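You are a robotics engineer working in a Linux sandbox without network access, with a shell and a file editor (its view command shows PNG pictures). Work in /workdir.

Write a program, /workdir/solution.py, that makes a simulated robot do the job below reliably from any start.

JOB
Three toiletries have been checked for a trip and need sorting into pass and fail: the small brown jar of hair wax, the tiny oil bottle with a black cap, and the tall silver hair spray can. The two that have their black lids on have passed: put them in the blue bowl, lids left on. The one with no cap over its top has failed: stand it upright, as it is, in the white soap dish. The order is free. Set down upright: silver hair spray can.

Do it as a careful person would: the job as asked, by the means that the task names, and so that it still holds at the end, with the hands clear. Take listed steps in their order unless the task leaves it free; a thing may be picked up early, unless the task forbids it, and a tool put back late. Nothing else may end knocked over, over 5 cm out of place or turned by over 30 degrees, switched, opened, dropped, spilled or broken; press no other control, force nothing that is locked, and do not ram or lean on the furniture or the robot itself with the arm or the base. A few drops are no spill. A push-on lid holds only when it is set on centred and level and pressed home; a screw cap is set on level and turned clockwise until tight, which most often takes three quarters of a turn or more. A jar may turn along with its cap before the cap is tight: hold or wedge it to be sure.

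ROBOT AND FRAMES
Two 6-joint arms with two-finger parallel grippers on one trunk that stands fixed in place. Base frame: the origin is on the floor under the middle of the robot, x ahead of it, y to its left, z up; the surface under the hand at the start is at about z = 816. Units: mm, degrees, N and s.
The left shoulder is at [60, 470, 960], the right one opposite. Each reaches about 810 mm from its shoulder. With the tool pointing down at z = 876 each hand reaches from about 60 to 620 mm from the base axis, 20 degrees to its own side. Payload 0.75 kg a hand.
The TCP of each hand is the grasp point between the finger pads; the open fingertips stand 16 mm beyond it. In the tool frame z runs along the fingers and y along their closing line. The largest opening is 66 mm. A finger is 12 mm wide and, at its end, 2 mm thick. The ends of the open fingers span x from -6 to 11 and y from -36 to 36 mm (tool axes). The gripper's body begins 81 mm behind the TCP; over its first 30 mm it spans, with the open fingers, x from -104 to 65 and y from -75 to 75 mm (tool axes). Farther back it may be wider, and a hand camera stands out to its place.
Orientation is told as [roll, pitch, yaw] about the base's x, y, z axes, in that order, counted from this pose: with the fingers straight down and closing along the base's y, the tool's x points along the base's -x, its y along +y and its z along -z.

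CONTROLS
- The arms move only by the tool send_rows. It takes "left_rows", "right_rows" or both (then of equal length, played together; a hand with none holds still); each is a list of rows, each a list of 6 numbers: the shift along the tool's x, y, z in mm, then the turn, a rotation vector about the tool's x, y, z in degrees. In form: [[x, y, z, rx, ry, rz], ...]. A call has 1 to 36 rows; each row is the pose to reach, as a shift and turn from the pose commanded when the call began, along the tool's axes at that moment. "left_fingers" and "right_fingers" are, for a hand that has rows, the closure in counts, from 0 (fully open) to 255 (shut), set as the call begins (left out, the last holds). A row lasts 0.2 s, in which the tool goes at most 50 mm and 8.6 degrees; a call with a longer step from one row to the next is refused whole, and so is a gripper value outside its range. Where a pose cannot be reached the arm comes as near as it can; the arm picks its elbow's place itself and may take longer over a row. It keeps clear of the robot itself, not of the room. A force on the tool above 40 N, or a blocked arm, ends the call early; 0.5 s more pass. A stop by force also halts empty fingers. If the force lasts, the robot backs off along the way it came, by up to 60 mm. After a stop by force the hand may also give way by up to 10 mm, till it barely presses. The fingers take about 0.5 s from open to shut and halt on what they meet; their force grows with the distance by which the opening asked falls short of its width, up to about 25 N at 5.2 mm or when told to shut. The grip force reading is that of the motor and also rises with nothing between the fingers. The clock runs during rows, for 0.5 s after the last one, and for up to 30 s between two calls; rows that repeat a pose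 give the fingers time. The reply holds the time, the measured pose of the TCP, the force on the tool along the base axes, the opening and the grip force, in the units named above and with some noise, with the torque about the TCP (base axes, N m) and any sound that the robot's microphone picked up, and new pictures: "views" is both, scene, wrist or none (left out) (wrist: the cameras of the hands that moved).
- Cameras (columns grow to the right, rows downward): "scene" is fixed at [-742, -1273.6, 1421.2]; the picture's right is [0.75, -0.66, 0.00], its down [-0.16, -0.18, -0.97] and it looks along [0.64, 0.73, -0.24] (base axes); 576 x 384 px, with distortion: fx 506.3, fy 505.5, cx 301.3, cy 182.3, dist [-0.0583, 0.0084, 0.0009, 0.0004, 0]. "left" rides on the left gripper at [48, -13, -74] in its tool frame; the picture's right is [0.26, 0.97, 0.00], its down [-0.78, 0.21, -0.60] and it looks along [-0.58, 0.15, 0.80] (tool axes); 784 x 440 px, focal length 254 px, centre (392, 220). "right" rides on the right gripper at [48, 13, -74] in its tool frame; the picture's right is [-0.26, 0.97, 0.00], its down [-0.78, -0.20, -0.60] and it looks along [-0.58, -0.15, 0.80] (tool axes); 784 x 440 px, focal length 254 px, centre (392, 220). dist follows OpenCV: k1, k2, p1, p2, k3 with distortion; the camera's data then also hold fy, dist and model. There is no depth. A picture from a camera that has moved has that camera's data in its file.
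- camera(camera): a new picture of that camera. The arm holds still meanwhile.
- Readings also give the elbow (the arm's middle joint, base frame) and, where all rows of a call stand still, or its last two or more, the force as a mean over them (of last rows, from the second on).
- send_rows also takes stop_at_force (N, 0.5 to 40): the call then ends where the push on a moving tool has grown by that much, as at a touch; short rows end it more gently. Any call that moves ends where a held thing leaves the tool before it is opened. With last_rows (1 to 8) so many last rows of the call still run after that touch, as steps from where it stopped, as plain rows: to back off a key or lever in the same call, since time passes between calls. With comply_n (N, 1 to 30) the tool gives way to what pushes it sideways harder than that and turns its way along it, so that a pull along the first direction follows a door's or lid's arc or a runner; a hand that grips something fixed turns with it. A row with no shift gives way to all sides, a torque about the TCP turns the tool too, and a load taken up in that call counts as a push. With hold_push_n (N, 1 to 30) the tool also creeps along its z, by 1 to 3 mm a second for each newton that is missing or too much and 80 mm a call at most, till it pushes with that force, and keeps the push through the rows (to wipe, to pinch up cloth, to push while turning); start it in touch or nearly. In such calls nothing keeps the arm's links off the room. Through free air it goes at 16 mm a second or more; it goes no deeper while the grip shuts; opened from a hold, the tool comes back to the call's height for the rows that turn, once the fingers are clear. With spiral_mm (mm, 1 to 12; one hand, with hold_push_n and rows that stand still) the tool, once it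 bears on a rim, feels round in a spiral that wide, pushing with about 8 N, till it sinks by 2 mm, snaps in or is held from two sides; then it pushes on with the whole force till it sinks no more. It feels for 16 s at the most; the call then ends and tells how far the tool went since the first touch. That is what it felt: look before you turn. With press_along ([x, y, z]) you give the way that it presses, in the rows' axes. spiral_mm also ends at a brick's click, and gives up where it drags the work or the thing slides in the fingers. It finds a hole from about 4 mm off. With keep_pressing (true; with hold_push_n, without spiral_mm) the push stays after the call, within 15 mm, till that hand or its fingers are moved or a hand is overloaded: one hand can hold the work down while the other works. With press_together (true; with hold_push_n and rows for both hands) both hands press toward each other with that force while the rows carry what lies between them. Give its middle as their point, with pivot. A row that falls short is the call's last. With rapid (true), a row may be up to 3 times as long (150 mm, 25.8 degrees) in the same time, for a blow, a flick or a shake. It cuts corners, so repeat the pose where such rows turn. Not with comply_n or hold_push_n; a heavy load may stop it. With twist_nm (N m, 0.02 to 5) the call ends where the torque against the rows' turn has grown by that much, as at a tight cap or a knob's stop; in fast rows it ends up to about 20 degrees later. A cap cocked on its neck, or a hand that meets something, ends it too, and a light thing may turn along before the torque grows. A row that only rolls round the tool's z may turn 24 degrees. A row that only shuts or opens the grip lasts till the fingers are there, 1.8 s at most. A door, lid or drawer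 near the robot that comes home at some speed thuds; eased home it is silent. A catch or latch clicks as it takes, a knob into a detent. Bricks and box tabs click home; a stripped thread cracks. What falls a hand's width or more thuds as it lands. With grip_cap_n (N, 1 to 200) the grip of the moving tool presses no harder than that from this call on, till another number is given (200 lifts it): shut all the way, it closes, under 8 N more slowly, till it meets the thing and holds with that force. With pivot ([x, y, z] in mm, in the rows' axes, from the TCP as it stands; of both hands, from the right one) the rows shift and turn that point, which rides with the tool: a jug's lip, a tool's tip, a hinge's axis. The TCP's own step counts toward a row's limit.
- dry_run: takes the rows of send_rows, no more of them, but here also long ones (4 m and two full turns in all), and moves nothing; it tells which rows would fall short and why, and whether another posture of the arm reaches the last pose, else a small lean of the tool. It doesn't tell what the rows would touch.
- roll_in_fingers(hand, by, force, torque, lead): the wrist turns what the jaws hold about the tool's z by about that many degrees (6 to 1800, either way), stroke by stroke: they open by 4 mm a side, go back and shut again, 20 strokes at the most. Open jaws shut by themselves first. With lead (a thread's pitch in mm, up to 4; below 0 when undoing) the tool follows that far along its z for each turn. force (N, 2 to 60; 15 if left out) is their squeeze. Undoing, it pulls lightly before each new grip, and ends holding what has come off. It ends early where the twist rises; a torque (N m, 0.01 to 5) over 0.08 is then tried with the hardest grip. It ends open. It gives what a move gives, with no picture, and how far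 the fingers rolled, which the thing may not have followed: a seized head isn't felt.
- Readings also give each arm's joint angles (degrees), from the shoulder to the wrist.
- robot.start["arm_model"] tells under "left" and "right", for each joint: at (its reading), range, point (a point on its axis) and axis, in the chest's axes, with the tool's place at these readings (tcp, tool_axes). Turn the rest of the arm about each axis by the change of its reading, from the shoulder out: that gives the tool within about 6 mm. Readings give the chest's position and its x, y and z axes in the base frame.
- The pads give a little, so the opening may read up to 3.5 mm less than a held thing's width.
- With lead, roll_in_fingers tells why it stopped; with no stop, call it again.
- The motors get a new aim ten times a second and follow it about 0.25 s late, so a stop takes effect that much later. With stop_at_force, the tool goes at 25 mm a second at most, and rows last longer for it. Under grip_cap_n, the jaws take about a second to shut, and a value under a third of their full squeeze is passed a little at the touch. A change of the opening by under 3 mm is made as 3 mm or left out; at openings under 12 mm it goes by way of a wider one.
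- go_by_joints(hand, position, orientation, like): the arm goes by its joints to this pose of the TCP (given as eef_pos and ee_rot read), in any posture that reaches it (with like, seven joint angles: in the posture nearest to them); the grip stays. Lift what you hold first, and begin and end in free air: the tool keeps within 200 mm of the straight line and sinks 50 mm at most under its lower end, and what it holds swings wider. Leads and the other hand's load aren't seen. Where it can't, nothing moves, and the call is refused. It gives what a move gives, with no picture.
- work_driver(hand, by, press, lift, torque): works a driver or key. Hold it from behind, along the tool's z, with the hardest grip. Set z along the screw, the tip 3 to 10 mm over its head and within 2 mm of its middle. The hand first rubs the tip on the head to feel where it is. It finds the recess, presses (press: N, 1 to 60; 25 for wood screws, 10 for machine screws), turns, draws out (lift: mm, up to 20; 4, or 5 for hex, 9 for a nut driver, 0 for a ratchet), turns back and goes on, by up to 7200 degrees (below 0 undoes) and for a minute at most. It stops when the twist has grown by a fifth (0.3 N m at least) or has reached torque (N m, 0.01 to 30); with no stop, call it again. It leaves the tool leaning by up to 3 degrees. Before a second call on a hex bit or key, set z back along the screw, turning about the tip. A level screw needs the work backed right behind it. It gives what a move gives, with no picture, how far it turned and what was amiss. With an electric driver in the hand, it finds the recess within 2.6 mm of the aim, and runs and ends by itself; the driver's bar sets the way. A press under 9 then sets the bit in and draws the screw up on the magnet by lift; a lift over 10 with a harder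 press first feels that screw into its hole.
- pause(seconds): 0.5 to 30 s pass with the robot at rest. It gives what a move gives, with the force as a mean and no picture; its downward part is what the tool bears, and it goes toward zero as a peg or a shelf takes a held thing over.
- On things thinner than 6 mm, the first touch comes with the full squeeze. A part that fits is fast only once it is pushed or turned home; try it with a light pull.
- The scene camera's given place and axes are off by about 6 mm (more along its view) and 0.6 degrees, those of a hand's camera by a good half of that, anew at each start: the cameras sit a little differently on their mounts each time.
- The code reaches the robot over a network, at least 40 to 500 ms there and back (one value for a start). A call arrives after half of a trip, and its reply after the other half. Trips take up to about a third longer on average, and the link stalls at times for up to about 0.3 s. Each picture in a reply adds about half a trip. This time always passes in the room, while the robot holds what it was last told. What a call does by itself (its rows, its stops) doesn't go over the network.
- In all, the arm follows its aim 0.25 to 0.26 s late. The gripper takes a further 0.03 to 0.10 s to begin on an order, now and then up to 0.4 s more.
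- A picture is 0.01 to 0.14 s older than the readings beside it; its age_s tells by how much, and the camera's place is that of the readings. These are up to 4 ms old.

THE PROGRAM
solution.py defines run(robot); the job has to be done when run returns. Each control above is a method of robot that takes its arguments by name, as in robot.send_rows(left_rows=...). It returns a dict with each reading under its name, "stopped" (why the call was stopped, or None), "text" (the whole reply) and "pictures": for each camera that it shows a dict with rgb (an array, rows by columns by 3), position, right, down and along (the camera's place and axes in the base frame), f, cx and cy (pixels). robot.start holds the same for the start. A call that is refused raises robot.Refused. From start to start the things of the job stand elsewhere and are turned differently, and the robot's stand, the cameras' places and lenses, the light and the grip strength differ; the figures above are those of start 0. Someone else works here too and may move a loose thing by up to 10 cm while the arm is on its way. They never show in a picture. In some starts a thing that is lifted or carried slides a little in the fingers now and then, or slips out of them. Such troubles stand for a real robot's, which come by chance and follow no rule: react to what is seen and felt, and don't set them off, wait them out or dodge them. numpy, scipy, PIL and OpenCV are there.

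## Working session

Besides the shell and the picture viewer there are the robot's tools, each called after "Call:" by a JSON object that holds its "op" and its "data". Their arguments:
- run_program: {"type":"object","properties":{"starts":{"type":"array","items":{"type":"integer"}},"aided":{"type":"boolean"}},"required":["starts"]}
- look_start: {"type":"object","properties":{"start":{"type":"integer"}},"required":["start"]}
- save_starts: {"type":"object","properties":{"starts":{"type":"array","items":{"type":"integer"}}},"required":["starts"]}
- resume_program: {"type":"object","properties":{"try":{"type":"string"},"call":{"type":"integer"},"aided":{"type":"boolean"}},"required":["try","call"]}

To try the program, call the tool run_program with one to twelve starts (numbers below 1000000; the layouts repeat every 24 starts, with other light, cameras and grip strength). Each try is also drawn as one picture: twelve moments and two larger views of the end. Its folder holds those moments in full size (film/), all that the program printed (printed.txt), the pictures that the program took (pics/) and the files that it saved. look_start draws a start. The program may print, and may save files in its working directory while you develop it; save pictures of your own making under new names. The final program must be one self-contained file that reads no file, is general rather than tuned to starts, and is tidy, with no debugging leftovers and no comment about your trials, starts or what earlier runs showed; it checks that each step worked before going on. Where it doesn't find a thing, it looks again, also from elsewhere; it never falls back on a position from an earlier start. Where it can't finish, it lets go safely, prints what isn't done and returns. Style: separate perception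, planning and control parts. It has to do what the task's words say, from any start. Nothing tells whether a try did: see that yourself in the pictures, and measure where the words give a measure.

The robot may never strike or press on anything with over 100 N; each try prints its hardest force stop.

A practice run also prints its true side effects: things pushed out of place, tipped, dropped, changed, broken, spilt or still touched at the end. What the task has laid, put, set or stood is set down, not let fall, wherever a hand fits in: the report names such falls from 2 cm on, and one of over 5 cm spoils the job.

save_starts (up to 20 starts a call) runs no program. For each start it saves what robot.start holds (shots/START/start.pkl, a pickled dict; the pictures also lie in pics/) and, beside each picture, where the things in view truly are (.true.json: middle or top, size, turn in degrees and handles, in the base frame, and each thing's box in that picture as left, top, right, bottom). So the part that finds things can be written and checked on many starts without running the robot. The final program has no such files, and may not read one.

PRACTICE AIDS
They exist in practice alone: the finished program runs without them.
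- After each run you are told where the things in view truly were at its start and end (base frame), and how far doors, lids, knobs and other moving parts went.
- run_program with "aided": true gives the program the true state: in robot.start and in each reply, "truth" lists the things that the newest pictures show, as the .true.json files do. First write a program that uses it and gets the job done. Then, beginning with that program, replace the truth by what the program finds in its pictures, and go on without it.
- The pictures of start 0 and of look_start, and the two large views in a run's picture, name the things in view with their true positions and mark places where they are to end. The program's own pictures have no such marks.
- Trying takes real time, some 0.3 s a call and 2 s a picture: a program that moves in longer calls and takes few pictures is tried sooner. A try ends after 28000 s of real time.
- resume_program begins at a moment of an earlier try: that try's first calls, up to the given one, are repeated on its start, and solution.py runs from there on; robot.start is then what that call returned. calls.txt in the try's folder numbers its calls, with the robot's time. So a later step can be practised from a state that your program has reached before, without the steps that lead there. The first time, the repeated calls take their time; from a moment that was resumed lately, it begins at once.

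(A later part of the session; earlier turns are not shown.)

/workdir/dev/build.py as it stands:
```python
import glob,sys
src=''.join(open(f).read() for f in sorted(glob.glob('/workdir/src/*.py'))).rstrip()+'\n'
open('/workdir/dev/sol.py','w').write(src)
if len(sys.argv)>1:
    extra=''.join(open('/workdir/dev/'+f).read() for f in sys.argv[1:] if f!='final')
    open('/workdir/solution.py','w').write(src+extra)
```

```bash
cd /workdir; cat src/40_planning.py
```

```text
# ---------------------------------------------------------------- planning

SAFE_Z = COUNTER_Z + CAN.height + 48
VANTAGE_Z = SAFE_Z + 35
COUNTER_SPOTS = grid(np.array([360.0, 20.0, COUNTER_Z]), (60, 360, 0), 20.0)
MARGIN = 14.0
FINGERTIP = np.array([3.5, 0.0, 16.0])
LAST_RESORT = 1e4
FINGER_SECTIONS = ((16, -2, 9, 3), (3, -6, 12, 7), (-10, -11, 15, 12), (-24, -16, 17, 19),
                   (-36, -20, 17, 35), (-50, -25, 17, 42), (-66, -25, 17, 42))
HAND_BODY = np.array([[x, y, z] for x in np.linspace(-104, 65, 8) for y in np.linspace(-75, 75, 7)
                      for z in (-81, -135, -190, -245)]
                     + [[x, y, z] for x, z in ((64, -61), (82, -82)) for y in (-35, 0, 35)])


def hand_points(opening):
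    """Points all over the gripper, in the tool frame."""
    fingers = [[x, side * (opening / 2 + y), z] for z, low, high, thick in FINGER_SECTIONS
               for x in (low, high) for y in (0, thick / 2, thick) for side in (-1, 1)]
    return np.vstack([fingers, HAND_BODY])


def opening_to_take(shape):
    return min(shape.width + 20, FULL_OPENING)


def opening_to_leave(shape):
    return min(1.45 * shape.width, FULL_OPENING)


def park_pose(side):
    return pose_of([295, 420 * side, 1135], tool_rotation(0, 0))


def survey_poses(side):
    return [pose_of([x, 55 + 215 * side, z], tool_rotation(0, lean)) for x, z, lean in ((320, 1165, 17), (270, 1180, -3))]


def search_areas(near):
    """Patches that cover the counter, each as points around it: first the one about this point, then by distance from it."""
    spots = [[x, y, COUNTER_Z] for x in (290, 420) for y in range(-360, 361, 120)]
    spots = [near] + sorted(spots, key=lambda spot: np.linalg.norm(spot - near))
    return [np.array([spot + 75 * level(heading) for heading in range(0, 360, 20)]) for spot in spots]


def astray(point):
    """How far the point is from the middle strip of the counter, where nothing rolls off the edge or into the sink."""
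    return np.linalg.norm(point[:2] - point[:2].clip(COUNTER_SPOTS.min(axis=0)[:2], COUNTER_SPOTS.max(axis=0)[:2]))


def hover_over(tool):
    """The pose, back along the fingers and then up, at which the hand clears the tallest thing."""
    hover = backed(tool, np.clip((SAFE_Z - tool[2, 3]) / max(-tool[2, 2], 0.1), 140, 140 + 80 * tool[2, 2] ** 4))
    return shifted(hover, max(0, SAFE_Z - hover[2, 3]) * UP)


def approach_to(tool):
    return [backed(tool, by) for by in (0, 15, 35, 60, 90, 140)] + [hover_over(tool)]


def cheapest(options):
    """Of (cost, option) pairs the cheapest one; (inf, None) if there is none that can be had."""
    return min((pair for pair in options if pair[0] < np.inf), key=lambda pair: pair[0], default=(np.inf, None))


@dataclass
class Grasp:
    """A way to take a thing: the tool's heading and lean, and the distance from the thing's foot."""
    heading: float
    lean: float
    height: float

    def tool(self, pose):
        heading = self.heading
        if lies(pose):
            axis = heading_of(pose[:3, 2])
            heading = axis + 180 * round((heading - axis) / 180)
        point = carry(pose, self.height * UP)
        point[2] = max(point[2], COUNTER_Z + 23)
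        rotation = tool_rotation(heading, self.lean)
        return pose_of(point - rotation @ PAD_MIDDLE, rotation)

    def in_hand(self, tool, pose):
        """The thing's pose in the tool frame once the pads have centred it and turned its axis into their plane."""
        pose = np.linalg.inv(tool) @ pose
        axis = unit(pose[:3, 2] * [1, 0, 1])
        rotation = turn(np.degrees(np.cross(pose[:3, 2], axis))) @ pose[:3, :3]
        return pose_of(carry(pose, self.height * UP) * [1, 0, 1] - self.height * axis, rotation)


@dataclass
class Shove:
    """A way to push a lying thing lengthwise with shut fingers: how far toward its top, and the tool's heading and lean."""
    length: float
    heading: float = 0.0
    lean: float = 0.0

    def outcome(self, pose):
        return shifted(pose, self.length * level(heading_of(pose[:3, 2])))

    def tools(self, shape, pose):
        """The tool's poses before and after the push."""
        ahead, rotation = np.sign(self.length) * level(heading_of(pose[:3, 2])), tool_rotation(self.heading, self.lean)
        end = shape.middle(pose) - shape.height / 2 * ahead
        touching = pose_of(np.r_[end[:2], COUNTER_Z + 10] - rotation @ FINGERTIP, rotation)
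        return shifted(touching, -18 * ahead), shifted(touching, abs(self.length) * ahead)


@dataclass
class Target:
    """Where a thing is to go: on a support, or (None) on the counter near a point; upright, or else lying."""
    support: Shape = None
    near: np.ndarray = None
    lying: bool = False


@dataclass
class Berth:
    """A way to set a thing down: on what, where from the middle of that, the tool's heading, and how far tipped ahead."""
    support: Shape
    offset: np.ndarray
    heading: float
    tip: float

    def pose(self, scene, shape, in_hand):
        upright = righted(tool_rotation(0, 45) @ in_hand[:3, :3])
        facing = heading_of((upright @ in_hand[:3, :3].T)[:, 1]) - 90
        rotation = turn(self.heading * UP) @ turn([0, self.tip, 0]) @ turn(-facing * UP) @ upright
        base = scene.poses[self.support][:3, 3] if self.support else COUNTER_Z * UP
        return shape.rested(pose_of(base + self.offset - shape.height / 2 * rotation[:, 2], rotation), self.support, base)

    def tool(self, scene, shape, in_hand):
        return self.pose(scene, shape, in_hand) @ np.linalg.inv(in_hand)


class Planner:
    """Chooses poses and ways for an arm that keep within its reach and clear of the things."""

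    def __init__(self, scene):
        self.scene = scene

    def errand(self, handicaps, shape):
        """The arm, grasp and target for the thing's next move, or None. handicaps: an added cost for each arm.

        It goes to its goal if it can; else it is brought nearer, stood up, or laid so that it can be stood up.
        """
        pose, goal = self.scene.poses[shape], self.scene.poses[GOALS[shape]]
        middle = shape.middle(pose)
        if lies(pose):
            handy = np.array([350, np.clip(middle[1], -150, 150), COUNTER_Z])
            targets = [(0, Target(near=middle)), (LAST_RESORT, Target(near=handy, lying=True))]
        else:
            detour = 150 if apart(pose, goal) > 200 else LAST_RESORT
            targets = [(0, Target(GOALS[shape])), (detour, Target(near=(middle + goal[:3, 3]) / 2))]
        grasps, best = {arm: self._grasps(arm, shape, pose) for arm in handicaps}, (np.inf, None)
        for (detour, target), arm in itertools.product(targets, handicaps):
            tried = set()
            for cost, grasp in grasps[arm]:
                kind, cost = (grasp.lean, lies(pose) and grasp.heading), cost + detour + handicaps[arm]
                if cost < best[0] and kind not in tried:
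                    tried.add(kind)
                    cost += self.berth(arm, shape, grasp.in_hand(grasp.tool(pose), pose), target, best[0] - cost)[0]
                    best = cheapest([best, (cost, (arm, grasp, target))])
        return best[1]

    def shove(self, arms, shape):
        """The arm and the push that best bring a lying thing to where it can be taken, or None. The can's top is spared."""
        pose, points, options = self.scene.poses[shape], hand_points(0), []
        for length in (50, 85, 120) if shape is CAN else (50, 85, 120, -50, -85, -120):
            outcome = Shove(length).outcome(pose)
            solid = shape.solid(outcome)
            room = min(self.scene.room(solid, [shape]), self.scene.clutter_gaps(solid).min(), 40)
            taking = cheapest(pair for arm in arms for pair in self._grasps(arm, shape, outcome))[0]
            out = astray(shape.middle(outcome))
            cost = min(taking, 300) + 0.5 * abs(length) + 3 * out - 5 * room
            for arm, aside, lean in itertools.product(arms if out < 70 and room > 3 else [], range(-90, 91, 15), range(-42, 49, 6)):
                shove = Shove(length, arm.heading_to(pose[:3, 3]) + aside, lean)
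                start, end = shove.tools(shape, pose)
                tools = approach_to(start) + [(start + end) / 2, end, backed(end, 50), backed(end, 100)]
                options.append((cost + 0.4 * (abs(aside) + abs(lean)) + self._strain(arm, tools, points, [shape]), (arm, shove)))
        return cheapest(options)[1]

    def _strain(self, arm, tools, points, but):
        """How flat these poses are, and how near they bring joints to their limits and the points to things."""
        leeway, lean = np.inf, 180 - tilt_of(tools[0])
        if lean > 75:
            return np.inf
        for tool in tools:
            leeway = min(leeway, arm.leeway(tool))
            if leeway < 2:
                return np.inf
        swept = np.vstack([carry(tool, points) for tool in tools])
        gaps = self.scene.gaps(swept, but)
        if min(gaps.values(), default=np.inf) < 3 or swept[:, 2].min() < COUNTER_Z:
            return np.inf
        low = swept[swept[:, 2] < COUNTER_Z + CLUTTER_HEIGHT]
        return (3 * max(0, 12 - leeway) + 2 * max(0, lean - 54) + 40 * (self.scene.heights(low) < 0).any()
                + sum(4 * max(0, (30 if shape is CAN else MARGIN) - gap) for shape, gap in gaps.items()))

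    def _grasps(self, arm, shape, pose):
        """The ways in which the arm can take the thing, the easiest first, each with its cost."""
        points, ahead = hand_points(opening_to_take(shape)), arm.heading_to(shape.middle(pose))
        if lies(pose):
            heights = np.arange(40, 141, 20) if shape is CAN else [shape.grip - 8]
            options = [(0.4 * abs(lean) + abs(height - 0.55 * shape.height), Grasp(heading_of(pose[:3, 2]) + back, lean, height))
                       for back in (0, 180) for lean in range(-42, 55, 6) for height in heights]
        else:
            options = [(0.4 * abs(aside) + abs(lean - 12), Grasp(ahead + aside, lean, shape.grip))
                       for aside in range(-90, 91, 15) for lean in range(0, 55, 6)]
        rated = []
        for cost, grasp in options:
            rated.append((cost + self._strain(arm, approach_to(grasp.tool(pose)), points, [shape]), grasp))
        return sorted((pair for pair in rated if pair[0] < np.inf), key=lambda pair: pair[0])

    def _offsets(self, arm, shape, target):
        """Places for the thing, each with its cost. The first in the bowl leaves room for the next."""
        if target.support is DISH:
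            return [(0, np.zeros(3))]
        if target.support is BOWL:
            centre = self.scene.poses[BOWL][:3, 3]
            ahead = arm.heading_to(centre)
            if not self.scene.contents(BOWL):
                return [(3 * abs(out - 42 + shape.radius), out * level(ahead)) for out in range(2, 34, 4)]
            places = [(2 * out + 15 * max(0, out - 38) + 0.1 * abs(aside), out * level(ahead + 180 + aside))
                      for out in range(0, 56, 2) for aside in range(-180, 180, 15)]
            rooms = [self.scene.room((centre + place + 35 * UP)[None], [shape, BOWL]) - shape.radius for _, place in places]
            return [(cost + 8 * max(0, 5 - room), place) for (cost, place), room in zip(places, rooms) if 1 < room < 9]
        spots = np.vstack([target.near * [1, 1, 0] + COUNTER_Z * UP, COUNTER_SPOTS])
        rooms = np.minimum(self.scene.clutter_gaps(spots), [self.scene.room(spot[None] + 20 * UP, [shape]) for spot in spots])
        return [(0.5 * np.linalg.norm((spot - target.near)[:2]) + max(0, 45 - room), spot * [1, 1, 0])
                for spot, room in zip(spots, rooms - shape.radius) if room > 10]

    def berth(self, arm, shape, in_hand, target, limit=np.inf):
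        """The cost of the easiest way to set the held thing down, if it is under the limit, and that way."""
        base = self.scene.poses[target.support][:3, 3] if target.support else np.zeros(3)
        if target.lying:
            turns = [(abs(angle_between(aside, 90 - tip) - 120), aside, tip)
                     for aside in range(-180, 180, 15) for tip in (90, -90)]
        else:
            tips = (0, 7, 14) if target.support is BOWL else (0,)
            asides = range(-90, 91, 15) if target.support else range(-180, 180, 15)
            turns = [(0.4 * abs(aside) + 3 * tip, aside, tip) for aside in asides for tip in tips]
        offsets = self._offsets(arm, shape, target)
        least = cheapest(offsets)[0]
        options = sorted(((cost - least + more, offset, aside, tip) for cost, offset in offsets for more, aside, tip in turns),
                         key=lambda option: option[0])
        points, best = hand_points(opening_to_leave(shape)), (np.inf, None)
        for cost, offset, aside, tip in options[:2500]:
            if cost >= min(best[0], limit):
                break
            berth = Berth(target.support, offset, arm.heading_to(base + offset) + aside, tip)
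            tool = berth.tool(self.scene, shape, in_hand)
            tools = [tool, shifted(tool, 35 * UP), shifted(tool, 80 * UP), backed(tool, 40), backed(tool, 100)]
            cost += self._strain(arm, tools, points, [shape])
            if cost < best[0] and target.lying:
                regrasp = Grasp(heading_of((tool @ in_hand)[:3, 2]), -33, shape.grip - 8).tool(tool @ in_hand)
                cost += self._strain(arm, approach_to(regrasp), points, [shape])
            if cost < best[0]:
                solid = shape.solid(tool @ in_hand)
                if self.scene.room(solid, [shape, target.support]) > 1 and (target.support or self.scene.clutter_gaps(solid).min() > 10):
                    best = cost, berth
        return best

    def lookout(self, arm, tool, support):
        """A pose like this one but beside the support, near the arm's way, with the support in view."""
        points = np.vstack([hand_points(arm.opening), arm.load.solid(arm.in_hand)])
        options = []
        for heading in range(0, 360, 15):
            option = shifted(tool, (support.radius + arm.load.radius + 25) * level(heading))
            unseen = 1 - arm.view.seen_from(option @ arm.calibration.mount).shows(self.scene.solid(support)).mean()
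            cost = 400 * unseen + 3 * astray(option[:3, 3]) + apart(option, arm.pose)
            options.append((cost + self._strain(arm, [option], points, [arm.load]), option))
        return cheapest(options + [(LAST_RESORT, tool)])[1]

    @staticmethod
    def vantage(arm, points):
        """A pose above all things from which the empty hand's camera looks down on most of the points, or None."""
        point, mount, options = points.mean(axis=0), arm.calibration.mount, []
        for aside, lean, ahead in itertools.product((0, -40, 40, -80, 80), range(-8, 61, 4), (8, 14, 20, 26)):
            rotation = tool_rotation(arm.heading_to(point) + aside, lean)
            sight, camera = rotation @ turn([0, -ahead, 0])[:, 2], rotation @ mount[:3, 3]
            tool = pose_of(point + sight * (VANTAGE_Z + camera[2] - point[2]) / sight[2] - camera, rotation)
            if arm.leeway(tool) > 8 and tool[0, 3] < COUNTER_CELLS[:, 0].max() - 70:
                unseen = 1 - arm.calibration.first_view.seen_from(tool @ mount).shows(points).mean()
                options.append((200 * unseen + abs(lean + ahead - 15) + 0.2 * (abs(aside) + abs(lean)), tool))
        return cheapest(options)[1]

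    @staticmethod
    def at_height(arm, tool, height):
        """The pose at this height, drawn in toward the shoulder as far as the arm needs."""
        tool = shifted(tool, (height - tool[2, 3]) * UP)
        inward = -level(arm.heading_to(tool[:3, 3]))
        options = (shifted(tool, by * inward) for by in range(0, 200, 10))
        return next((option for option in options if arm.leeway(option) > 2), tool)

    def route(self, arm, goal):
        """To a height, across, and on to the goal: an empty hand over all things, a load as low as clears them."""
        start = arm.pose
        if not arm.load:
            height = max(start[2, 3], goal[2, 3], SAFE_Z)
            return [self.at_height(arm, start, height), self.at_height(arm, goal, height), goal]
        points = np.vstack([hand_points(arm.opening), arm.load.solid(arm.in_hand)])
        for height in np.arange(min(start[2, 3], goal[2, 3]), SAFE_Z + 150, 3):
            ends = self.at_height(arm, start, height), self.at_height(arm, goal, height)
            swept = np.vstack([carry(tool, points) for tool in arm.way(*ends, np.linspace(0, 1, 16))])
            low = swept[swept[:, 2] < COUNTER_Z + CLUTTER_HEIGHT + MARGIN]
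            if (self.scene.heights(low) > MARGIN - 1).all() and self.scene.room(swept, [arm.load]) > MARGIN - 1:
                break
        return [*ends, goal]
```

```bash
cd /workdir; cat src/50_control.py src/60_job.py
```

```text
# ---------------------------------------------------------------- control

class Setback(Exception):
    """A step did not work out."""


class Arm:
    """Moves an arm to true poses. Its joints are soft and stick, so the pose that is sent leads the one wanted."""

    SAG = np.array([[0, 0.16, -0.21, 0, 0, 0], [0, 0.18, 0.10, 0, 0, 0]])
    FRICTION = np.array([[0.1, 0.75, 0.4, 0.1, 0.2, 0.1], [0, 0.14, 0.08, 0, 0, 0]])
    FAST, CARRY, SLOW = 26.0, 16.0, 7.0

    def __init__(self, robot, hand):
        start = robot.start
        self.robot, self.hand, self.side = robot, hand, 1 if hand == "left" else -1
        self.linkage = Linkage(start["arm_model"][hand], pose_of(start["chest position"]))
        self.load = self.in_hand = self.taken_from = self.view = self._hold = None
        self._read(start)
        self.sent, self.bias, self.dragged = self.reading, np.zeros(6), np.zeros(6)
        self.calibration = Calibration(self.linkage, Shot(start["pictures"][hand], self.reading, self.opening))

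    @property
    def pose(self):
        return self.calibration.true(self.reading)

    def leeway(self, tool):
        angles = self.calibration.angles_for(tool)
        return min(self.linkage.leeway(angles), self.linkage.leeway(angles + self.calibration.offsets))

    def heading_to(self, point):
        return heading_of(point - self.linkage.shoulder)

    def _read(self, reply):
        rotation = Rotation.from_euler("xyz", reply[f"{self.hand}_ee_rot"], degrees=True).as_matrix()
        self.reading = pose_of(reply[f"{self.hand}_eef_pos"], rotation @ FINGERS_DOWN)
        self.opening, self.upthrust = reply[f"{self.hand}_gripper_width"], reply[f"{self.hand}_force"][2]

    def _send(self, poses, **options):
        steps = np.linalg.inv(self.sent) @ np.array(poses)
        rows = np.c_[steps[:, :3, 3], rotvec_of(steps[:, :3, :3])].round(3).tolist()
        try:
            reply = self.robot.send_rows(**{f"{self.hand}_rows": rows}, **options)
        except self.robot.Refused as refusal:
            raise Setback(f"the {self.hand} arm refused a move: {refusal}") from refusal
        self._read(reply)
        trouble = reply["stopped"] or ("a pose was out of reach" if "out of reach" in reply["text"] else None)
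        self.sent = self.reading if trouble else poses[-1]
        if self.load and self.opening < 8:
            lost, self.load = self.load, None
            raise Setback(f"the {lost.name} slipped out of the fingers")
        if trouble:
            raise Setback(f"the {self.hand} arm stopped: {trouble}")
        return reply

    def _dead_band(self, angles):
        """By how much the sent angles lead the read ones at rest: the middle and the half width of the range."""
        stretch = np.linalg.norm((self.linkage.pose(angles)[:3, 3] - self.linkage.shoulder)[:2]) / 100 - 4
        return [1, stretch] @ self.SAG + self.bias, [1, stretch] @ self.FRICTION

    def way(self, start, goal, parts):
        """Poses on the straight way from start to goal; the tool turns as its joints would have it."""
        first, last = self.calibration.angles_for(start), self.calibration.angles_for(goal)
        return [pose_of(start[:3, 3] + part * (goal - start)[:3, 3],
                        self.linkage.pose(first + part * (last - first) + self.calibration.offsets)[:3, :3]) for part in parts]

    def _leg(self, start, goal, pace):
        """The way in steps of a row, eased at both ends."""
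        poses = self.way(start, goal, np.linspace(0, 1, 9))
        turning = 8 * max(np.linalg.norm(rotvec_of(a[:3, :3].T @ b[:3, :3])) for a, b in zip(poses, poses[1:]))
        count = int(np.ceil(max(np.linalg.norm((goal - start)[:3, 3]) / pace, turning / 4, 0.1))) + 1
        return self.way(start, goal, 0.5 - 0.5 * np.cos(np.pi * np.arange(1, count + 1) / count))

    def move(self, *waypoints, pace=None):
        pace = pace or (self.CARRY if self.load else self.FAST)
        corners = [self.pose]
        for waypoint in waypoints:
            if not np.allclose(waypoint, corners[-1], atol=1e-3):
                corners.append(waypoint)
        angles = self.linkage.angles(self.reading)
        middle, half = self._dead_band(angles)
        lead = self.linkage.angles(self.sent) - angles - middle
        side = np.where(self.dragged, self.dragged, np.clip(lead / half, -1, 1))
        self.bias = np.clip(self.bias + lead - side * half, -2.5, 2.5)
        poses, last_corner = [], angles
        for start, goal in zip(corners, corners[1:]):
            last_corner = angles
            for tool in self._leg(start, goal, pace):
                before, angles = angles, self.calibration.angles_for(tool)
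                side = np.clip(side + (angles - before) / 0.1, -1, 1)
                middle, half = self._dead_band(angles)
                poses.append(self.linkage.pose(self.linkage.within_limits(angles + middle + side * half)))
        self.dragged = np.zeros(6)
        for first in range(0, len(poses), 36):
            self._send(poses[first:first + 36])
        self.dragged = np.where((self.linkage.angles(self.reading) - last_corner) * side > 0.1, np.sign(side), 0)

    def miss(self, goal):
        """From the tool to the goal, along the tool's axes."""
        return carry(np.linalg.inv(self.pose), goal[:3, 3])

    def settle(self, goal, tolerance):
        """Corrects the pose till it is within tolerance (along the tool's x, y, z) of the goal; tells whether it is."""
        for _ in range(4):
            if np.all(np.abs(self.miss(goal)) < tolerance):
                return True
            self.move(goal, pace=self.SLOW)
        return np.all(np.abs(self.miss(goal)) < tolerance)

    def lower(self, goal, least):
        """Lowers the load toward the pose at which it should bear, to no less than so far above that.

        Tells whether it bears: then the arm stalls and feels it.
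        """
        free = []
        for _ in range(60):
            height = self.pose[2, 3] - goal[2, 3]
            if height < least + 1:
                break
            step = np.clip((height - 4) / 3, 2, 8)
            self.move(shifted(goal, (height - step) * UP), pace=self.SLOW)
            sunk = height - (self.pose[2, 3] - goal[2, 3])
            firmly = 3.0 if self.load is CAN or height > 4 else 1.0
            if free and sunk < 0.5 * step and self.upthrust > np.percentile(free, 60) + firmly:
                return True
            free.append(self.upthrust)
        return False

    def grip(self, opening):
        if abs(opening - self.opening) > 1:
            self._send([self.sent] * 3, **{f"{self.hand}_fingers": round(255 * (1 - opening / FULL_OPENING))})

    def take(self, shape, in_hand):
        self.load, self.in_hand, self.taken_from = shape, in_hand, self.pose[:3, 3]
        self._hold = self.opening, held_at(in_hand)

    def holds_well(self, slack):
        """Whether the load is held as wide as it was taken, and has slid along its axis by less than this."""
        opening, height = self._hold
        return abs(self.opening - opening) < 1.5 and abs(held_at(self.in_hand) - height) < slack

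    def shoot(self):
        reply = self._send([self.sent], views="wrist")
        return Shot(reply["pictures"][self.hand], self.reading, self.opening)


# ---------------------------------------------------------------- the job

class Job:
    ATTEMPTS = 10

    def __init__(self, robot):
        self.arms = [Arm(robot, hand) for hand in HANDS]
        self.scene = Scene()
        self.planner = Planner(self.scene)
        self.done, self.lost, self.unsettled = set(), set(), set()
        self.attempts = dict.fromkeys(GOALS, 0)
        self.handicaps = {shape: dict.fromkeys(self.arms, 0) for shape in GOALS}

    def look(self, arm, *wanted, fallen=False):
        """Takes a picture and learns from it about the arm, its load and the scene; tells if it shows what is wanted."""
        shot = arm.shoot()
        view = arm.calibration.view(shot)
        if arm.load:
            arm.in_hand = find_held(view, arm.load, arm.in_hand, arm.calibration.mount)
            self.scene.note(arm.load, arm.pose @ arm.in_hand, 0.0)
            view = view.without([self.scene.solid(arm.load)])
        arm.view = view.seen_from(arm.calibration.learn(shot, view))
        seen = self.scene.update(arm.view, [shape for shape in SHAPES if shape is not arm.load], wanted, fallen)
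        return all(shape in seen for shape in wanted)

    def park(self, arm):
        if np.linalg.norm(arm.miss(park_pose(arm.side))) > 60:
            self.go(arm, park_pose(arm.side))

    def go(self, arm, goal):
        arm.move(*self.planner.route(arm, goal))
        if np.linalg.norm(arm.miss(goal)) > 45:
            raise Setback(f"the {arm.hand} arm did not get where it was sent")

    def travel(self, arm, goal):
        for other in self.arms:
            if other is not arm:
                self.park(other)
        self.go(arm, goal)

    def view_from_above(self, points, *wanted):
        for arm in sorted(self.arms, key=lambda arm: np.linalg.norm(points.mean(axis=0) - arm.linkage.shoulder)):
            vantage = self.planner.vantage(arm, points)
            if vantage is not None:
                self.travel(arm, vantage)
                return self.look(arm, *wanted, fallen=True)
        return False

    def survey(self, arm):
        for each in self.arms:
            each.move(self.planner.at_height(each, each.pose, max(each.pose[2, 3], SAFE_Z + 50)))
        shots = []
        for pose in survey_poses(arm.side):
            arm.move(pose)
            shots.append(arm.shoot())
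        arm.calibration.begin(shots)
        arm.calibration.shift = self.scene.offset_of([arm.calibration.view(shot) for shot in shots])
        for shot in shots:
            self.scene.update(arm.calibration.view(shot), SHAPES)

    def find(self, shape):
        """Looks from place to place till the thing is surely seen, and follows up what looks like it on the way."""
        scene, followed = self.scene, []
        last = shape.middle(scene.poses[shape]) if shape in scene.poses else WORK_MIDDLE
        areas = search_areas(np.r_[last[:2], COUNTER_Z + 20])
        while not scene.sure(shape):
            hints = [hint for hint in scene.hints[shape]
                     if all(np.linalg.norm(shape.middle(hint.pose) - middle) > 25 for middle in followed)]
            if hints and len(followed) < 8:
                hint = max(hints, key=lambda hint: hint.worth - np.linalg.norm(shape.middle(hint.pose) - last) / 1500)
                followed.append(shape.middle(hint.pose))
                self.view_from_above(shape.solid(hint.pose, 20), shape)
            elif areas:
                self.view_from_above(areas.pop(0), shape)
            else:
                self.lost.add(shape)
                raise Setback(f"the {shape.name} is nowhere to be seen")

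    def pick(self, arm, shape, grasp):
        def tool():
            return grasp.tool(self.scene.poses[shape])

        clear = 40 if lies(self.scene.poses[shape]) else max(40, shape.height - grasp.height)
        self.travel(arm, hover_over(tool()))
        arm.grip(opening_to_take(shape))
        for standoff in (None, clear + 70, clear + 24):
            aimed = tool()
            if standoff:
                arm.move(backed(aimed, standoff), pace=arm.CARRY)
            if not self.look(arm, shape) and standoff:
                self.scene.doubt(shape)
            if not self.scene.sure(shape) or apart(tool(), aimed) > 28:
                raise Setback(f"the {shape.name} is not where it was")
        arm.settle(backed(tool(), clear + 18), (3, 1.2, 6))
        arm.move(tool(), pace=arm.SLOW)
        if not arm.settle(tool(), (4, 4, 4)):
            raise Setback(f"the fingers did not get round the {shape.name}")
        arm.grip(0)
        if abs(arm.opening - shape.width) > 7:
            self.scene.doubt(shape)
            raise Setback(f"the fingers did not close on the {shape.name}")
        arm.take(shape, grasp.in_hand(arm.pose, self.scene.poses[shape]))
        self.scene.trust[shape] = 0.0
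        self.unsettled.add(shape)
        arm.move(shifted(arm.pose, MARGIN * UP), pace=arm.SLOW)
        self.check_hold(arm, 6)

    def check_hold(self, arm, slack, *wanted):
        seen = self.look(arm, *wanted)
        if not arm.holds_well(slack):
            raise Setback(f"the {arm.load.name} has slid in the fingers")
        return seen

    def choose_berth(self, arm, target):
        berth = self.planner.berth(arm, arm.load, arm.in_hand, target)[1]
        if berth is None:
            raise Setback(f"there is no way to set the {arm.load.name} down")
        return berth

    def over(self, arm, berth):
        """The tool's pose above the berth, with the load clear of the support's rim."""
        pose = berth.pose(self.scene, arm.load, arm.in_hand)
        rim = self.scene.solid(berth.support)[:, 2].max() if berth.support else COUNTER_Z + 6
        return shifted(pose @ np.linalg.inv(arm.in_hand), (rim + MARGIN + 1 - arm.load.solid(pose)[:, 2].min()) * UP)

    def approach(self, arm, target):
        """Carries the load to the side of its support, and takes a good look at that."""
        support = target.support
        lookout = self.planner.lookout(arm, self.over(arm, self.choose_berth(arm, target)), support)
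        self.travel(arm, lookout)
        if not self.check_hold(arm, 20, support):
            self.scene.doubt(support)
            raise Setback(f"the {support.name} is not where it was")

    def put(self, arm, target):
        """Lowers the load onto its place; tells whether it bears there as it should."""
        def tool():
            return berth.tool(self.scene, arm.load, arm.in_hand)

        berth, wanted = self.choose_berth(arm, target), [target.support] if target.support else []
        self.travel(arm, self.over(arm, berth))
        if not self.look(arm, *wanted):
            return False
        for least in (20, -25):
            if not all(map(self.scene.sure, wanted)) or apart(tool(), arm.pose) > 25:
                return False
            bears = arm.lower(tool(), least)
            self.look(arm)
            if bears:
                pose, aim = arm.pose @ arm.in_hand, tool() @ arm.in_hand
                return np.linalg.norm((pose - aim)[:3, 3]) < 13 and abs(tilt_of(pose) - tilt_of(aim)) < 5
        return False

    def deliver(self, arm, target):
        for _ in range(2):
            if target.support:
                self.approach(arm, target)
            if self.put(arm, target):
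                return self.release(arm)
        raise Setback(f"the {arm.load.name} did not come to rest")

    def release(self, arm):
        shape, arm.load = arm.load, None
        self.scene.note(shape, arm.pose @ arm.in_hand, SURE)
        self.unsettled.discard(shape)
        arm.grip(opening_to_leave(shape))
        arm.move(backed(arm.pose, 100), pace=arm.SLOW)
        arm.grip(FULL_OPENING)

    def set_aside(self, arm):
        """Sets the load down close by or, while another thing is unaccounted for, where it came from."""
        self.look(arm)
        pose = arm.pose @ arm.in_hand
        clear = all(self.scene.sure(shape) for shape in SHAPES if shape is not arm.load)
        self.deliver(arm, Target(near=arm.load.middle(pose) if clear else arm.taken_from, lying=lies(pose)))

    def let_go(self, arm):
        """Lowers the load onto whatever is under it."""
        arm.lower(arm.load.rested(arm.pose @ arm.in_hand) @ np.linalg.inv(arm.in_hand), -25)
        self.release(arm)

    def shove(self, shape):
        """Pushes a thing that lies where the fingers cannot get round it out into the open."""
        plan = self.planner.shove(self.arms, shape) if lies(self.scene.poses[shape]) else None
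        if plan is None:
            self.scene.doubt(shape)
            raise Setback(f"there is no way to take the {shape.name}")
        arm, shove = plan
        aimed = shove.tools(shape, self.scene.poses[shape])[0]
        self.travel(arm, hover_over(aimed))
        self.look(arm, shape)
        pose = self.scene.poses[shape]
        start, end = shove.tools(shape, pose)
        if not self.scene.sure(shape) or apart(start, aimed) > 28:
            raise Setback(f"the {shape.name} is not where it was")
        arm.grip(0)
        arm.move(backed(start, 70), pace=arm.CARRY)
        arm.move(start, pace=arm.SLOW)
        if not arm.settle(start, (5, 5, 5)):
            raise Setback(f"the fingers did not get behind the {shape.name}")
        self.scene.note(shape, shove.outcome(pose), FAINT)
        arm.move(end, pace=arm.SLOW / 2)
        arm.move(backed(end, 100), pace=arm.CARRY)
        self.withdraw(arm)

    @staticmethod
    def withdraw(arm):
        arm.grip(FULL_OPENING)
        if arm.pose[2, 3] < SAFE_Z - 20:
            arm.move(backed(arm.pose, 60), hover_over(arm.pose), pace=arm.CARRY)

    @staticmethod
    def attempt(step, *arguments):
        try:
            step(*arguments)
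        except Setback as setback:
            print(f"Setback: {setback}.")
            return False
        return True

    def recover(self):
        for arm in self.arms:
            for step in (self.set_aside, self.set_aside, self.let_go, self.let_go):
                if arm.load:
                    self.attempt(step, arm)
            if not arm.load:
                self.attempt(self.withdraw, arm)

    def inspect(self, shape):
        """Notes from a fresh picture whether the thing is in its goal."""
        self.done.discard(shape)
        near = apart(self.scene.poses[shape], self.scene.poses[GOALS[shape]]) < GOALS[shape].radius + 60
        both = (shape, GOALS[shape]) if near else (shape,)
        if not self.view_from_above(np.vstack([self.scene.solid(each, 10) for each in both]), *both):
            self.scene.doubt(shape)
            raise Setback(f"the {shape.name} is not where it was left")
        if self.scene.in_goal(shape):
            self.done.add(shape)

    def advance(self, shape):
        """Makes the next move with this thing, and looks at what came of it. What fell into its goal is set down anew."""
        for each in SHAPES:
            if each not in self.lost:
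                self.find(each)
        arrived = self.scene.in_goal(shape)
        if not arrived or shape in self.unsettled:
            errand = self.planner.errand(self.handicaps[shape], shape)
            self.unsettled.discard(shape)
            if errand:
                arm, grasp, target = errand
                self.handicaps[shape][arm] += 30
                self.pick(arm, shape, grasp)
                self.deliver(arm, target)
            elif not arrived:
                self.shove(shape)
        self.inspect(shape)

    def next_thing(self):
        """The jar goes before the bottle; the tall can first if it stands nearer to them than its dish does.

        What has failed several times waits for the others.
        """
        def nearness(shape):
            return min(apart(poses[shape], poses[other]) for other in (JAR, BOTTLE))

        poses = self.scene.poses
        can_last = all(shape in poses for shape in SHAPES) and nearness(CAN) > nearness(DISH) and self.scene.sure(CAN)
        order = (JAR, BOTTLE, CAN) if can_last else (CAN, JAR, BOTTLE)
        self.lost = {shape for shape in self.lost if not self.scene.sure(shape)}
        pending = [shape for shape in order if shape not in self.done and self.attempts[shape] < self.ATTEMPTS
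                   and not self.lost & {shape, GOALS[shape]}]
        return min(pending, key=lambda shape: self.attempts[shape] > 3, default=None)

    def sort(self):
        while (shape := self.next_thing()) is not None:
            if not self.attempt(self.advance, shape):
                self.recover()
                self.done -= set(self.scene.contents(GOALS[shape]))
            self.attempts[shape] += shape not in self.done

    def do(self):
        if all(self.attempt(self.survey, arm) or self.attempt(self.survey, arm) for arm in self.arms):
            self.sort()
            for shape in GOALS:
                if shape in self.done:
                    self.attempt(self.inspect, shape)
            self.sort()
        for arm in self.arms:
            self.attempt(self.park, arm)


def run(robot):
    job = Job(robot)
    job.do()
    for shape, goal in GOALS.items():
        print(f"{'Done' if shape in job.done else 'NOT DONE'}: the {shape.name} in the {goal.name}.")
```

```bash
cd /workdir; cat dev/plan_test.py; cat dev/sabot.py; cat dev/logwrap.py; cat dev/n.sh
```

```text
from util import *
import glob,sys,types
SN={JAR:'jar',BOTTLE:'bot',CAN:'can',BOWL:'bowl',DISH:'dish',None:'ctr'}
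def layout(s):
    T={}
    for f in glob.glob(f'/workdir/shots/{s}/pics/*.true.json'):
        d=json.load(open(f)); d=d if isinstance(d,list) else d.get('things',d)
        for t in d:
            if 'centre' in t: T[t['name']]=t
    st=pickle.load(open(f'/workdir/shots/{s}/start.pkl','rb')); job=Job(types.SimpleNamespace(start=st))
    for sh,n in NAMES.items():
        job.scene.note(sh,truepose(T[n]) if n in T else shifted(truepose(T[NAMES[JAR]]),[-40,80,0]),.9)
    c=np.array(T['pumice stone']['centre'] if 'pumice stone' in T else np.add(T[NAMES[JAR]]['centre'],[110,10,0]))
    job.scene._clutter=spatial.KDTree(COUNTER_CELLS[(((COUNTER_CELLS[:,:2]-c[:2])/[44,30])**2).sum(1)<1.2,:2])
    for a in job.arms: a.reading=park_pose(a.side); a.view=a.calibration.view(Shot(st['pictures'][a.hand],a.reading,46))
    return job
def chain(job,sh,n=4):
    out=[]
    for k in range(n):
        t=time.process_time(); e=job.planner.errand(dict.fromkeys(job.arms,0),sh)
        if e is None: out.append('NONE %.0fs'%(time.process_time()-t)); return out,False
        arm,g,tg=e; P=job.scene.poses[sh]; arm.reading=g.tool(P); ih=g.in_hand(arm.reading,P); arm.load,arm.in_hand,arm.opening=sh,ih,sh.width; job.scene.trust[sh]=0
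        c,b=job.planner.berth(arm,sh,ih,tg); goal=job.over(arm,b); hs=['b']+[int(arm.linkage.angles(x)[2]) for x in (hover_over(arm.reading),arm.reading,goal)]+['h']
        for p in ([job.planner.lookout(arm,goal,tg.support)] if tg.support else [])+[goal]:
            r=job.planner.route(arm,p); hs.append(int(carry(r[0]@ih,sh.surface)[:,2].min()-816))
            lw=min(arm.leeway(x) for a0,a1 in zip([arm.pose]+r,r) for x in arm.way(a0,a1,np.linspace(0,1,9)))
            if lw<0: hs.append('LW%.0f'%lw)
            arm.reading=p
        job.scene.note(sh,b.pose(job.scene,sh,ih),.9); arm.load=None
        out.append(f'{arm.hand[0]} L{g.lean} h{g.height}>{SN[tg.support]}{"~" if tg.lying else ""} tip{b.tip} o{np.linalg.norm(b.offset) if tg.support else 0:.0f} c{c:.0f} {hs} {time.process_time()-t:.0f}s'.replace("'",''))
        if job.scene.in_goal(sh): return out,True
    return out,False
if __name__=='__main__':
    for s in map(int,sys.argv[1:]) if sys.argv[1:] else range(24):
        job=layout(s); line=[]
        while (sh:=job.next_thing()):
            o,ok=chain(job,sh); job.done.add(sh); line.append(SN[sh]+('' if ok else ' FAIL')+': '+' | '.join(o))
        print(s,' ; '.join(line))

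# ---- practice only: makes mishaps of our own to try the recovery; the mode follows the start number
_S=int(_os.getcwd().rsplit('start',1)[1].split('_')[0]); _rng=np.random.default_rng(_S)
_MODE={1:'can',2:'jar',3:'bot',4:'candish',5:'jarbowl',6:'botbowl',7:'shift',8:'shiftgoal'}.get(_S//240 if _S>=240 else 0); _DID=set()
def _drop(self,arm,tilt):
    P=arm.pose; _note('SABOTAGE',_MODE)
    if tilt:
        for _ in range(50):
            h=_rng.uniform(0,360); T=turn_about(P[:3,3],turn(tilt*level(h)))@P
            land=(T@arm.in_hand)[:3,3]+110*unit((T@arm.in_hand)[:3,2]*[1,1,0])*(arm.load is CAN)
            if arm.leeway(T)>3 and 290<land[0]<450: break
        arm.move(T)
    arm.load=None; arm.grip(66); arm.move(backed(arm.pose,100)); raise Setback('own drop')
_put0=Job.put
def _put(self,arm,target):
    n=_SN[arm.load]
    if target.support and n not in _DID and _MODE and _MODE.startswith(n):
        _DID.add(n)
        if _MODE!=n: self.travel(arm,self.over(arm,self.choose_berth(arm,target)))
        _drop(self,arm,{'can':16,'candish':16,'jar':35,'bot':20,'jarbowl':25,'botbowl':15}[_MODE])
    return _put0(self,arm,target)
Job.put=_put
def _fake(self,sh):
    for _ in range(99):
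        d=_rng.uniform(40,100)*level(_rng.uniform(0,360)); Q=shifted(self.scene.poses[sh],d)
        if 280<Q[0,3]<470 and all(apart(Q,P)>o.radius+sh.radius+5 for o,P in self.scene.poses.items() if o is not sh and GOALS.get(o) is not sh): break
    for o in [sh]+self.scene.contents(sh): self.scene.poses[o]=shifted(self.scene.poses[o],d)
    _note('SABOTAGE belief',_SN[sh],d)
_pick0=Job.pick
def _pick(self,arm,shape,grasp):
    if _MODE=='shift' and shape not in _DID: _DID.add(shape); _fake(self,shape)
    return _pick0(self,arm,shape,grasp)
Job.pick=_pick
_app0=Job.approach
def _app(self,arm,target):
    if _MODE=='shiftgoal' and arm.load not in _DID: _DID.add(arm.load); _fake(self,target.support)
    return _app0(self,arm,target)
Job.approach=_app


# ---- development logger (not part of the final program)
import pickle as _pk, time as _tm, traceback as _tb, sys as _sys, os as _os
_LOG=[]; _VIEWS=[]; _NOTES=[]; _TRUTH={}; _CLOCK=[0.0]
def _note(*a): _NOTES.append('[%d %.0fs] '%(len(_LOG)-1,_CLOCK[0])+' '.join(str(x) for x in a))
def _slim(rep):
    rep=dict(rep)
    tr=rep.get('truth') or []
    for t in tr:
        if isinstance(t,dict) and 'centre' in t: _TRUTH[t['name']]=t
    rep['pictures']={k:{**p,'rgb':cv2.imencode('.png',np.ascontiguousarray(p['rgb']))[1]} for k,p in rep.get('pictures',{}).items() if k!='scene'}
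    return rep
class _Rob:
    def __init__(s,r): s.r=r; s.start=r.start; s.Refused=r.Refused; _LOG.append(('start',{},_slim(r.start)))
    def send_rows(s,**k):
        rep=s.r.send_rows(**k); _CLOCK[0]=rep['clock']; _LOG.append((_sys._getframe(2).f_code.co_name+'<'+_sys._getframe(3).f_code.co_name,k,_slim(rep)))
        if rep['stopped'] or 'out of reach' in rep['text']: _note('STOP',rep['stopped'] or rep['text'][:200].replace('\n',' '))
        return rep
np.set_printoptions(precision=1,suppress=True,linewidth=200)
_TN={JAR:'hair wax tin',BOTTLE:'oil dropper bottle',CAN:'hair spray can',BOWL:'small plastic bowl',DISH:'soap dish'}
_SN={JAR:'jar',BOTTLE:'bot',CAN:'can',BOWL:'bowl',DISH:'dish'}
def _dots(im,view,shape,pose,col):
    pts,_=shape.outline(carry(np.linalg.inv(pose),view.eye),4)
    for u in view.pixels(view.in_camera(carry(pose,pts))):
        if np.abs(u).max()<5000: cv2.circle(im,tuple(int(x) for x in np.round(u)),1,col,-1)
_JOB=[None]; _upd=Scene.update
def _update(self,view,shapes,wanted=(),fallen=False):
    before={_SN[k]:(v,self.trust[k]) for k,v in self.poses.items()}; t=_tm.process_time(); seen=_upd(self,view,shapes,wanted,fallen); im=view.rgb[...,::-1].copy(); txt=[]
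    for sh,P in self.poses.items():
        _dots(im,view,sh,P,(0,255,0) if sh in seen else (0,0,255))
        if sh in wanted or (sh in shapes and (not self.sure(sh) or _SN[sh] not in before or apart(before[_SN[sh]][0],P)>18)):
            e=''
            if _TN[sh] in _TRUTH: e=' e%s'%np.round(sh.middle(P)[:2]-np.array(_TRUTH[_TN[sh]]['centre'][:2])).astype(int)
            txt.append('%s%s %s t%.0f %.2f%s'%(_SN[sh],'' if sh in seen else '?',np.round(P[:3,3]).astype(int),tilt_of(P),self.trust[sh],e))
    for sh in shapes:
        for h in self.hints[sh][-2:]:
            _dots(im,view,sh,h.pose,(0,165,255))
        if self.hints[sh] and not self.sure(sh): h=max(self.hints[sh],key=lambda h:h.worth); txt.append('%s~%s %.2f'%(_SN[sh],np.round(sh.middle(h.pose)[:2]).astype(int),h.worth))
    for u in view.pixels(view.in_camera(COUNTER_CELLS[self._rough>.65])):
        if np.abs(u).max()<5000: cv2.circle(im,tuple(int(x) for x in np.round(u)),1,(255,0,255),-1)
    for arm in _JOB[0].arms:
        if arm.load:
            P=arm.pose@arm.in_hand; _dots(im,view,arm.load,P,(255,255,0)); txt.append('held %s tilt %.1f'%(carry(arm.in_hand,arm.load.grip*UP),tilt_of(P)))
    _VIEWS.append(dict(i=len(_LOG)-1,pose=view.pose,before=before,wanted=[_SN[w] for w in wanted],arms={a.hand:dict(mount=a.calibration.mount,pose=a.pose,load=a.load and _SN[a.load],in_hand=a.in_hand,w=a.opening) for a in _JOB[0].arms},after={_SN[k]:(v,self.trust[k]) for k,v in self.poses.items()}))
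    _os.makedirs('dbg',exist_ok=True); cv2.imwrite('dbg/%03d_%d.jpg'%(len(_LOG)-1,len(_NOTES)),im)
    _note('  look',[_SN[w] for w in wanted],'; '.join(txt),'cpu %.1f'%(_tm.process_time()-t)); return seen
Scene.update=_update
_mv=Arm.move
def _move(self,*w,**k):
    try: _mv(self,*w,**k)
    finally: _note('    mv',self.hand[0],_sys._getframe(1).f_code.co_name,np.round(w[-1][:3,3]).astype(int),'miss',self.miss(w[-1]),'dz %.1f'%(w[-1][2,3]-self.pose[2,3]),'w',self.opening,'Fz',self.upthrust)
Arm.move=_move
def _wrap(name):
    f=getattr(Job,name)
    def g(self,*a,**k):
        _JOB[0]=self
        if name!='find' or not self.scene.sure(a[0]): _note(name.upper(),*[_SN[x] if isinstance(x,Shape) else x.hand if isinstance(x,Arm) else 'h%.0f L%.0f z%.0f'%(x.heading,x.lean,x.height) if isinstance(x,Grasp) else (x.support and _SN[x.support],x.near,x.lying) if isinstance(x,Target) else x for x in a if not isinstance(x,np.ndarray) and not callable(x)])
        try: r=f(self,*a,**k)
        except Setback as e: _note('SETBACK',e); raise
        if name=='survey': _note([(x.calibration.offsets,x.calibration.shift) for x in self.arms])
        return r
    setattr(Job,name,g)
for _n in ('survey','find','pick','approach','put','shove','release','inspect','recover','set_aside','let_go'):
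    if hasattr(Job,_n): _wrap(_n)
_brt=Planner.berth
def _berth(self,arm,*a,**k):
    r=_brt(self,arm,*a,**k)
    if arm.load: _note('   berth %.0f'%r[0],r[1] and (r[1].offset,round(r[1].heading),r[1].tip))
    return r
Planner.berth=_berth
_run=run
def run(robot):
    try: _run(_Rob(robot))
    except BaseException as e:
        _note(_tb.format_exc()); print('CRASH',repr(e)[:200])
    finally:
        _pk.dump(_LOG,open('log.pkl','wb')); _pk.dump(_VIEWS,open('views.pkl','wb')); open('notes.txt','w').write('\n'.join(_NOTES)+'\n')
#!/bin/bash
# notes of run $1 between calls $2 and $3; with a 4th argument also the moves
awk -v a=$2 -v b=$3 '{n=substr($1,2)+0} n>=a && n<=b' /workdir/runs/$1/notes.txt | { [ -n "$4" ] && cat || grep -v "    mv"; } | sed 's/np.float64//g; s/array//g; s/  */ /g; s/ cpu [0-9.]*//; s/(the readings.*//' | cut -c1-190
```

```bash
cd /workdir; python3 dev/build.py; timeout 560 python3 dev/plan_test.py 3 7 14 16 2>&1 | cut -c1-220 | head -40
```

```text
3 can: l L12 h132>dish tip0 o0 c0 [b, 103, 122, 95, h, 14, 39] 0s ; jar: r L18 h38>bowl tip0 o14 c9 [b, 37, 44, 81, h, 17, 85] 1s ; bot: r L30 h37>bowl tip0 o36 c53 [b, 46, 35, 103, h, 84, 94] 16s
7 can: l L12 h132>dish tip0 o0 c0 [b, 72, 87, 110, h, 15, 38] 0s ; jar: r L12 h38>bowl tip0 o14 c3 [b, 38, 54, 81, h, 15, 88] 1s ; bot: r L24 h37>bowl tip0 o36 c34 [b, 50, 49, 104, h, 81, 94] 13s
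14 can: l L12 h132>dish tip0 o0 c0 [b, 66, 81, 86, h, 15, 39] 0s ; jar: r L12 h38>bowl tip0 o14 c3 [b, 34, 51, 82, h, 15, 88] 2s ; bot: r L24 h37>bowl tip0 o36 c34 [b, 47, 45, 105, h, 81, 94] 12s
16 can: l L12 h132>dish tip0 o0 c0 [b, 54, 69, 112, h, 39, 39] 0s ; jar: r L12 h38>bowl tip0 o14 c3 [b, 68, 83, 97, h, 23, 88] 1s ; bot: r L12 h37>bowl tip0 o36 c17 [b, 50, 65, 108, h, 60, 91] 8s
```

```bash
cd /workdir; cat dev/ed.py; sed -i 's/cost = 400 \* unseen + 3 \* astray(option\[:3, 3\]) + apart(option, arm.pose)/cost = 400 * unseen + 1.5 * astray(option[:3, 3]) + apart(option, arm.pose)/' src/40_planning.py; python3 dev/build.py; cat > /tmp/p.sh <<'E'
cd /workdir; timeout 560 python3 dev/plan_test.py $@ 2>&1 | sed 's/\[b, [0-9]*, [0-9]*, [0-9]*, h,/[/g' | cut -c1-200
E
(bash /tmp/p.sh 0 1 2 3 4 5 6 7 8 9 10 11 > /tmp/a.txt & bash /tmp/p.sh 12 13 14 15 16 17 18 19 20 21 22 23 > /tmp/b.txt; wait); cat /tmp/a.txt /tmp/b.txt
```

```text
def sub(p,*pairs):
    p='/workdir/'+p; s=open(p).read()
    for a,b in pairs:
        assert s.count(a)==1,(p,a,s.count(a)); s=s.replace(a,b)
    open(p,'w').write(s)
def between(p,a,b,new):
    p='/workdir/'+p; s=open(p).read(); i=s.index(a); j=s.index(b,i+1) if b else len(s)
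    open(p,'w').write(s[:i]+new+s[j:])
0 can: l L24 h132>dish tip0 o0 c0 [ 14, 39] 0s ; jar: r L12 h38>bowl tip0 o14 c3 [ 24, 88] 1s ; bot: r L6 h37>bowl tip0 o36 c10 [ 47, 91] 7s
1 can: l L12 h132>dish tip0 o0 c0 [ 14, 39] 0s ; jar: r L12 h38>bowl tip0 o14 c3 [ 24, 88] 1s ; bot: r L24 h37>bowl tip0 o36 c34 [ 27, 91] 9s
2 can: l L12 h132>dish tip0 o0 c0 [ 14, 39] 0s ; jar: r L18 h38>bowl tip0 o14 c9 [ 26, 88] 1s ; bot: r L30 h37>bowl tip7 o34 c53 [ 36, 88] 13s
3 can: l L12 h132>dish tip0 o0 c0 [ 14, 39] 0s ; jar: r L18 h38>bowl tip0 o14 c9 [ 17, 85] 1s ; bot: r L30 h37>bowl tip0 o36 c53 [ 30, 91] 17s
4 can: l L12 h132>dish tip0 o0 c0 [ 15, 39] 1s ; jar: r L12 h38>bowl tip0 o14 c3 [ 24, 88] 1s ; bot: r L18 h37>bowl tip0 o36 c26 [ 18, 91] 7s
5 can: l L12 h132>dish tip0 o0 c0 [ 15, 39] 0s ; jar: r L18 h38>bowl tip0 o14 c9 [ 24, 88] 1s ; bot: r L24 h37>bowl tip0 o36 c34 [ 24, 91] 8s
6 can: l L12 h132>dish tip0 o0 c0 [ 15, 38] 0s ; jar: r L18 h38>bowl tip0 o14 c9 [ 18, 88] 1s ; bot: r L24 h37>bowl tip0 o36 c34 [ 87, 94] 11s
7 can: l L12 h132>dish tip0 o0 c0 [ 15, 38] 0s ; jar: r L12 h38>bowl tip0 o14 c3 [ 24, 88] 1s ; bot: r L24 h37>bowl tip0 o36 c34 [ 81, 94] 12s
8 can: l L18 h132>dish tip0 o0 c0 [ 39, 39] 0s ; jar: r L12 h38>bowl tip0 o14 c3 [ 24, 88] 1s ; bot: r L18 h37>bowl tip0 o36 c26 [ 60, 91] 7s
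9 can: l L12 h132>dish tip0 o0 c0 [ 14, 39] 0s ; jar: r L12 h38>bowl tip0 o14 c3 [ 23, 88] 1s ; bot: r L18 h37>bowl tip0 o36 c26 [ 30, 91] 9s
10 can: l L12 h132>dish tip0 o0 c0 [ 14, 38] 0s ; jar: r L12 h38>bowl tip0 o14 c3 [ 24, 88] 1s ; bot: r L18 h37>bowl tip0 o36 c26 [ 33, 91] 8s
11 can: l L12 h132>dish tip0 o0 c0 [ 15, 38] 0s ; jar: r L12 h38>bowl tip0 o14 c3 [ 23, 88] 1s ; bot: r L18 h37>bowl tip0 o36 c26 [ 38, 91] 11s
12 can: l L12 h132>dish tip0 o0 c0 [ 15, 39] 0s ; jar: r L12 h38>bowl tip0 o14 c3 [ 24, 88] 1s ; bot: r L18 h37>bowl tip0 o36 c26 [ 27, 91] 8s
13 can: l L12 h132>dish tip0 o0 c0 [ 14, 38] 0s ; jar: r L12 h38>bowl tip0 o14 c3 [ 23, 88] 1s ; bot: r L24 h37>bowl tip0 o36 c35 [ 39, 91] 10s
14 can: l L12 h132>dish tip0 o0 c0 [ 15, 39] 0s ; jar: r L12 h38>bowl tip0 o14 c3 [ 24, 88] 1s ; bot: r L24 h37>bowl tip0 o36 c34 [ 81, 94] 11s
15 can: l L12 h132>dish tip0 o0 c0 [ 14, 38] 0s ; jar: r L12 h38>bowl tip0 o14 c3 [ 23, 88] 0s ; bot: r L12 h37>bowl tip0 o36 c16 [ 38, 91] 6s
16 can: l L12 h132>dish tip0 o0 c0 [ 15, 39] 0s ; jar: r L12 h38>bowl tip0 o14 c3 [ 23, 88] 1s ; bot: r L12 h37>bowl tip0 o36 c17 [ 60, 91] 8s
17 can: l L12 h132>dish tip0 o0 c0 [ 15, 38] 0s ; jar: r L12 h38>bowl tip0 o14 c3 [ 24, 88] 1s ; bot: r L18 h37>bowl tip0 o36 c26 [ 30, 91] 8s
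18 can: l L12 h132>dish tip0 o0 c0 [ 15, 39] 0s ; jar: r L12 h38>bowl tip0 o14 c3 [ 18, 88] 1s ; bot: r L18 h37>bowl tip0 o36 c26 [ 86, 94] 9s
19 jar: r L12 h38>bowl tip0 o14 c3 [ 24, 88] 1s ; bot: r L18 h37>bowl tip0 o36 c26 [ 27, 91] 7s ; can: l L12 h132>dish tip0 o0 c0 [ 14, 39] 0s
20 can: l L12 h132>dish tip0 o0 c0 [ 39, 39] 0s ; jar: r L12 h38>bowl tip0 o14 c3 [ 24, 88] 1s ; bot: r L6 h37>bowl tip0 o36 c10 [ 47, 91] 7s
21 can: l L12 h132>dish tip0 o0 c0 [ 15, 38] 0s ; jar: r L12 h38>bowl tip0 o14 c3 [ 24, 88] 0s ; bot: r L12 h37>bowl tip0 o36 c16 [ 42, 91] 6s
22 can: l L12 h132>dish tip0 o0 c0 [ 15, 39] 0s ; jar: r L12 h38>bowl tip0 o14 c3 [ 24, 88] 1s ; bot: r L12 h37>bowl tip0 o36 c17 [ 60, 91] 7s
23 can: l L12 h132>dish tip0 o0 c0 [ 15, 39] 0s ; jar: r L12 h38>bowl tip0 o14 c3 [ 24, 88] 1s ; bot: r L12 h37>bowl tip0 o36 c16 [ 30, 91] 8s
```

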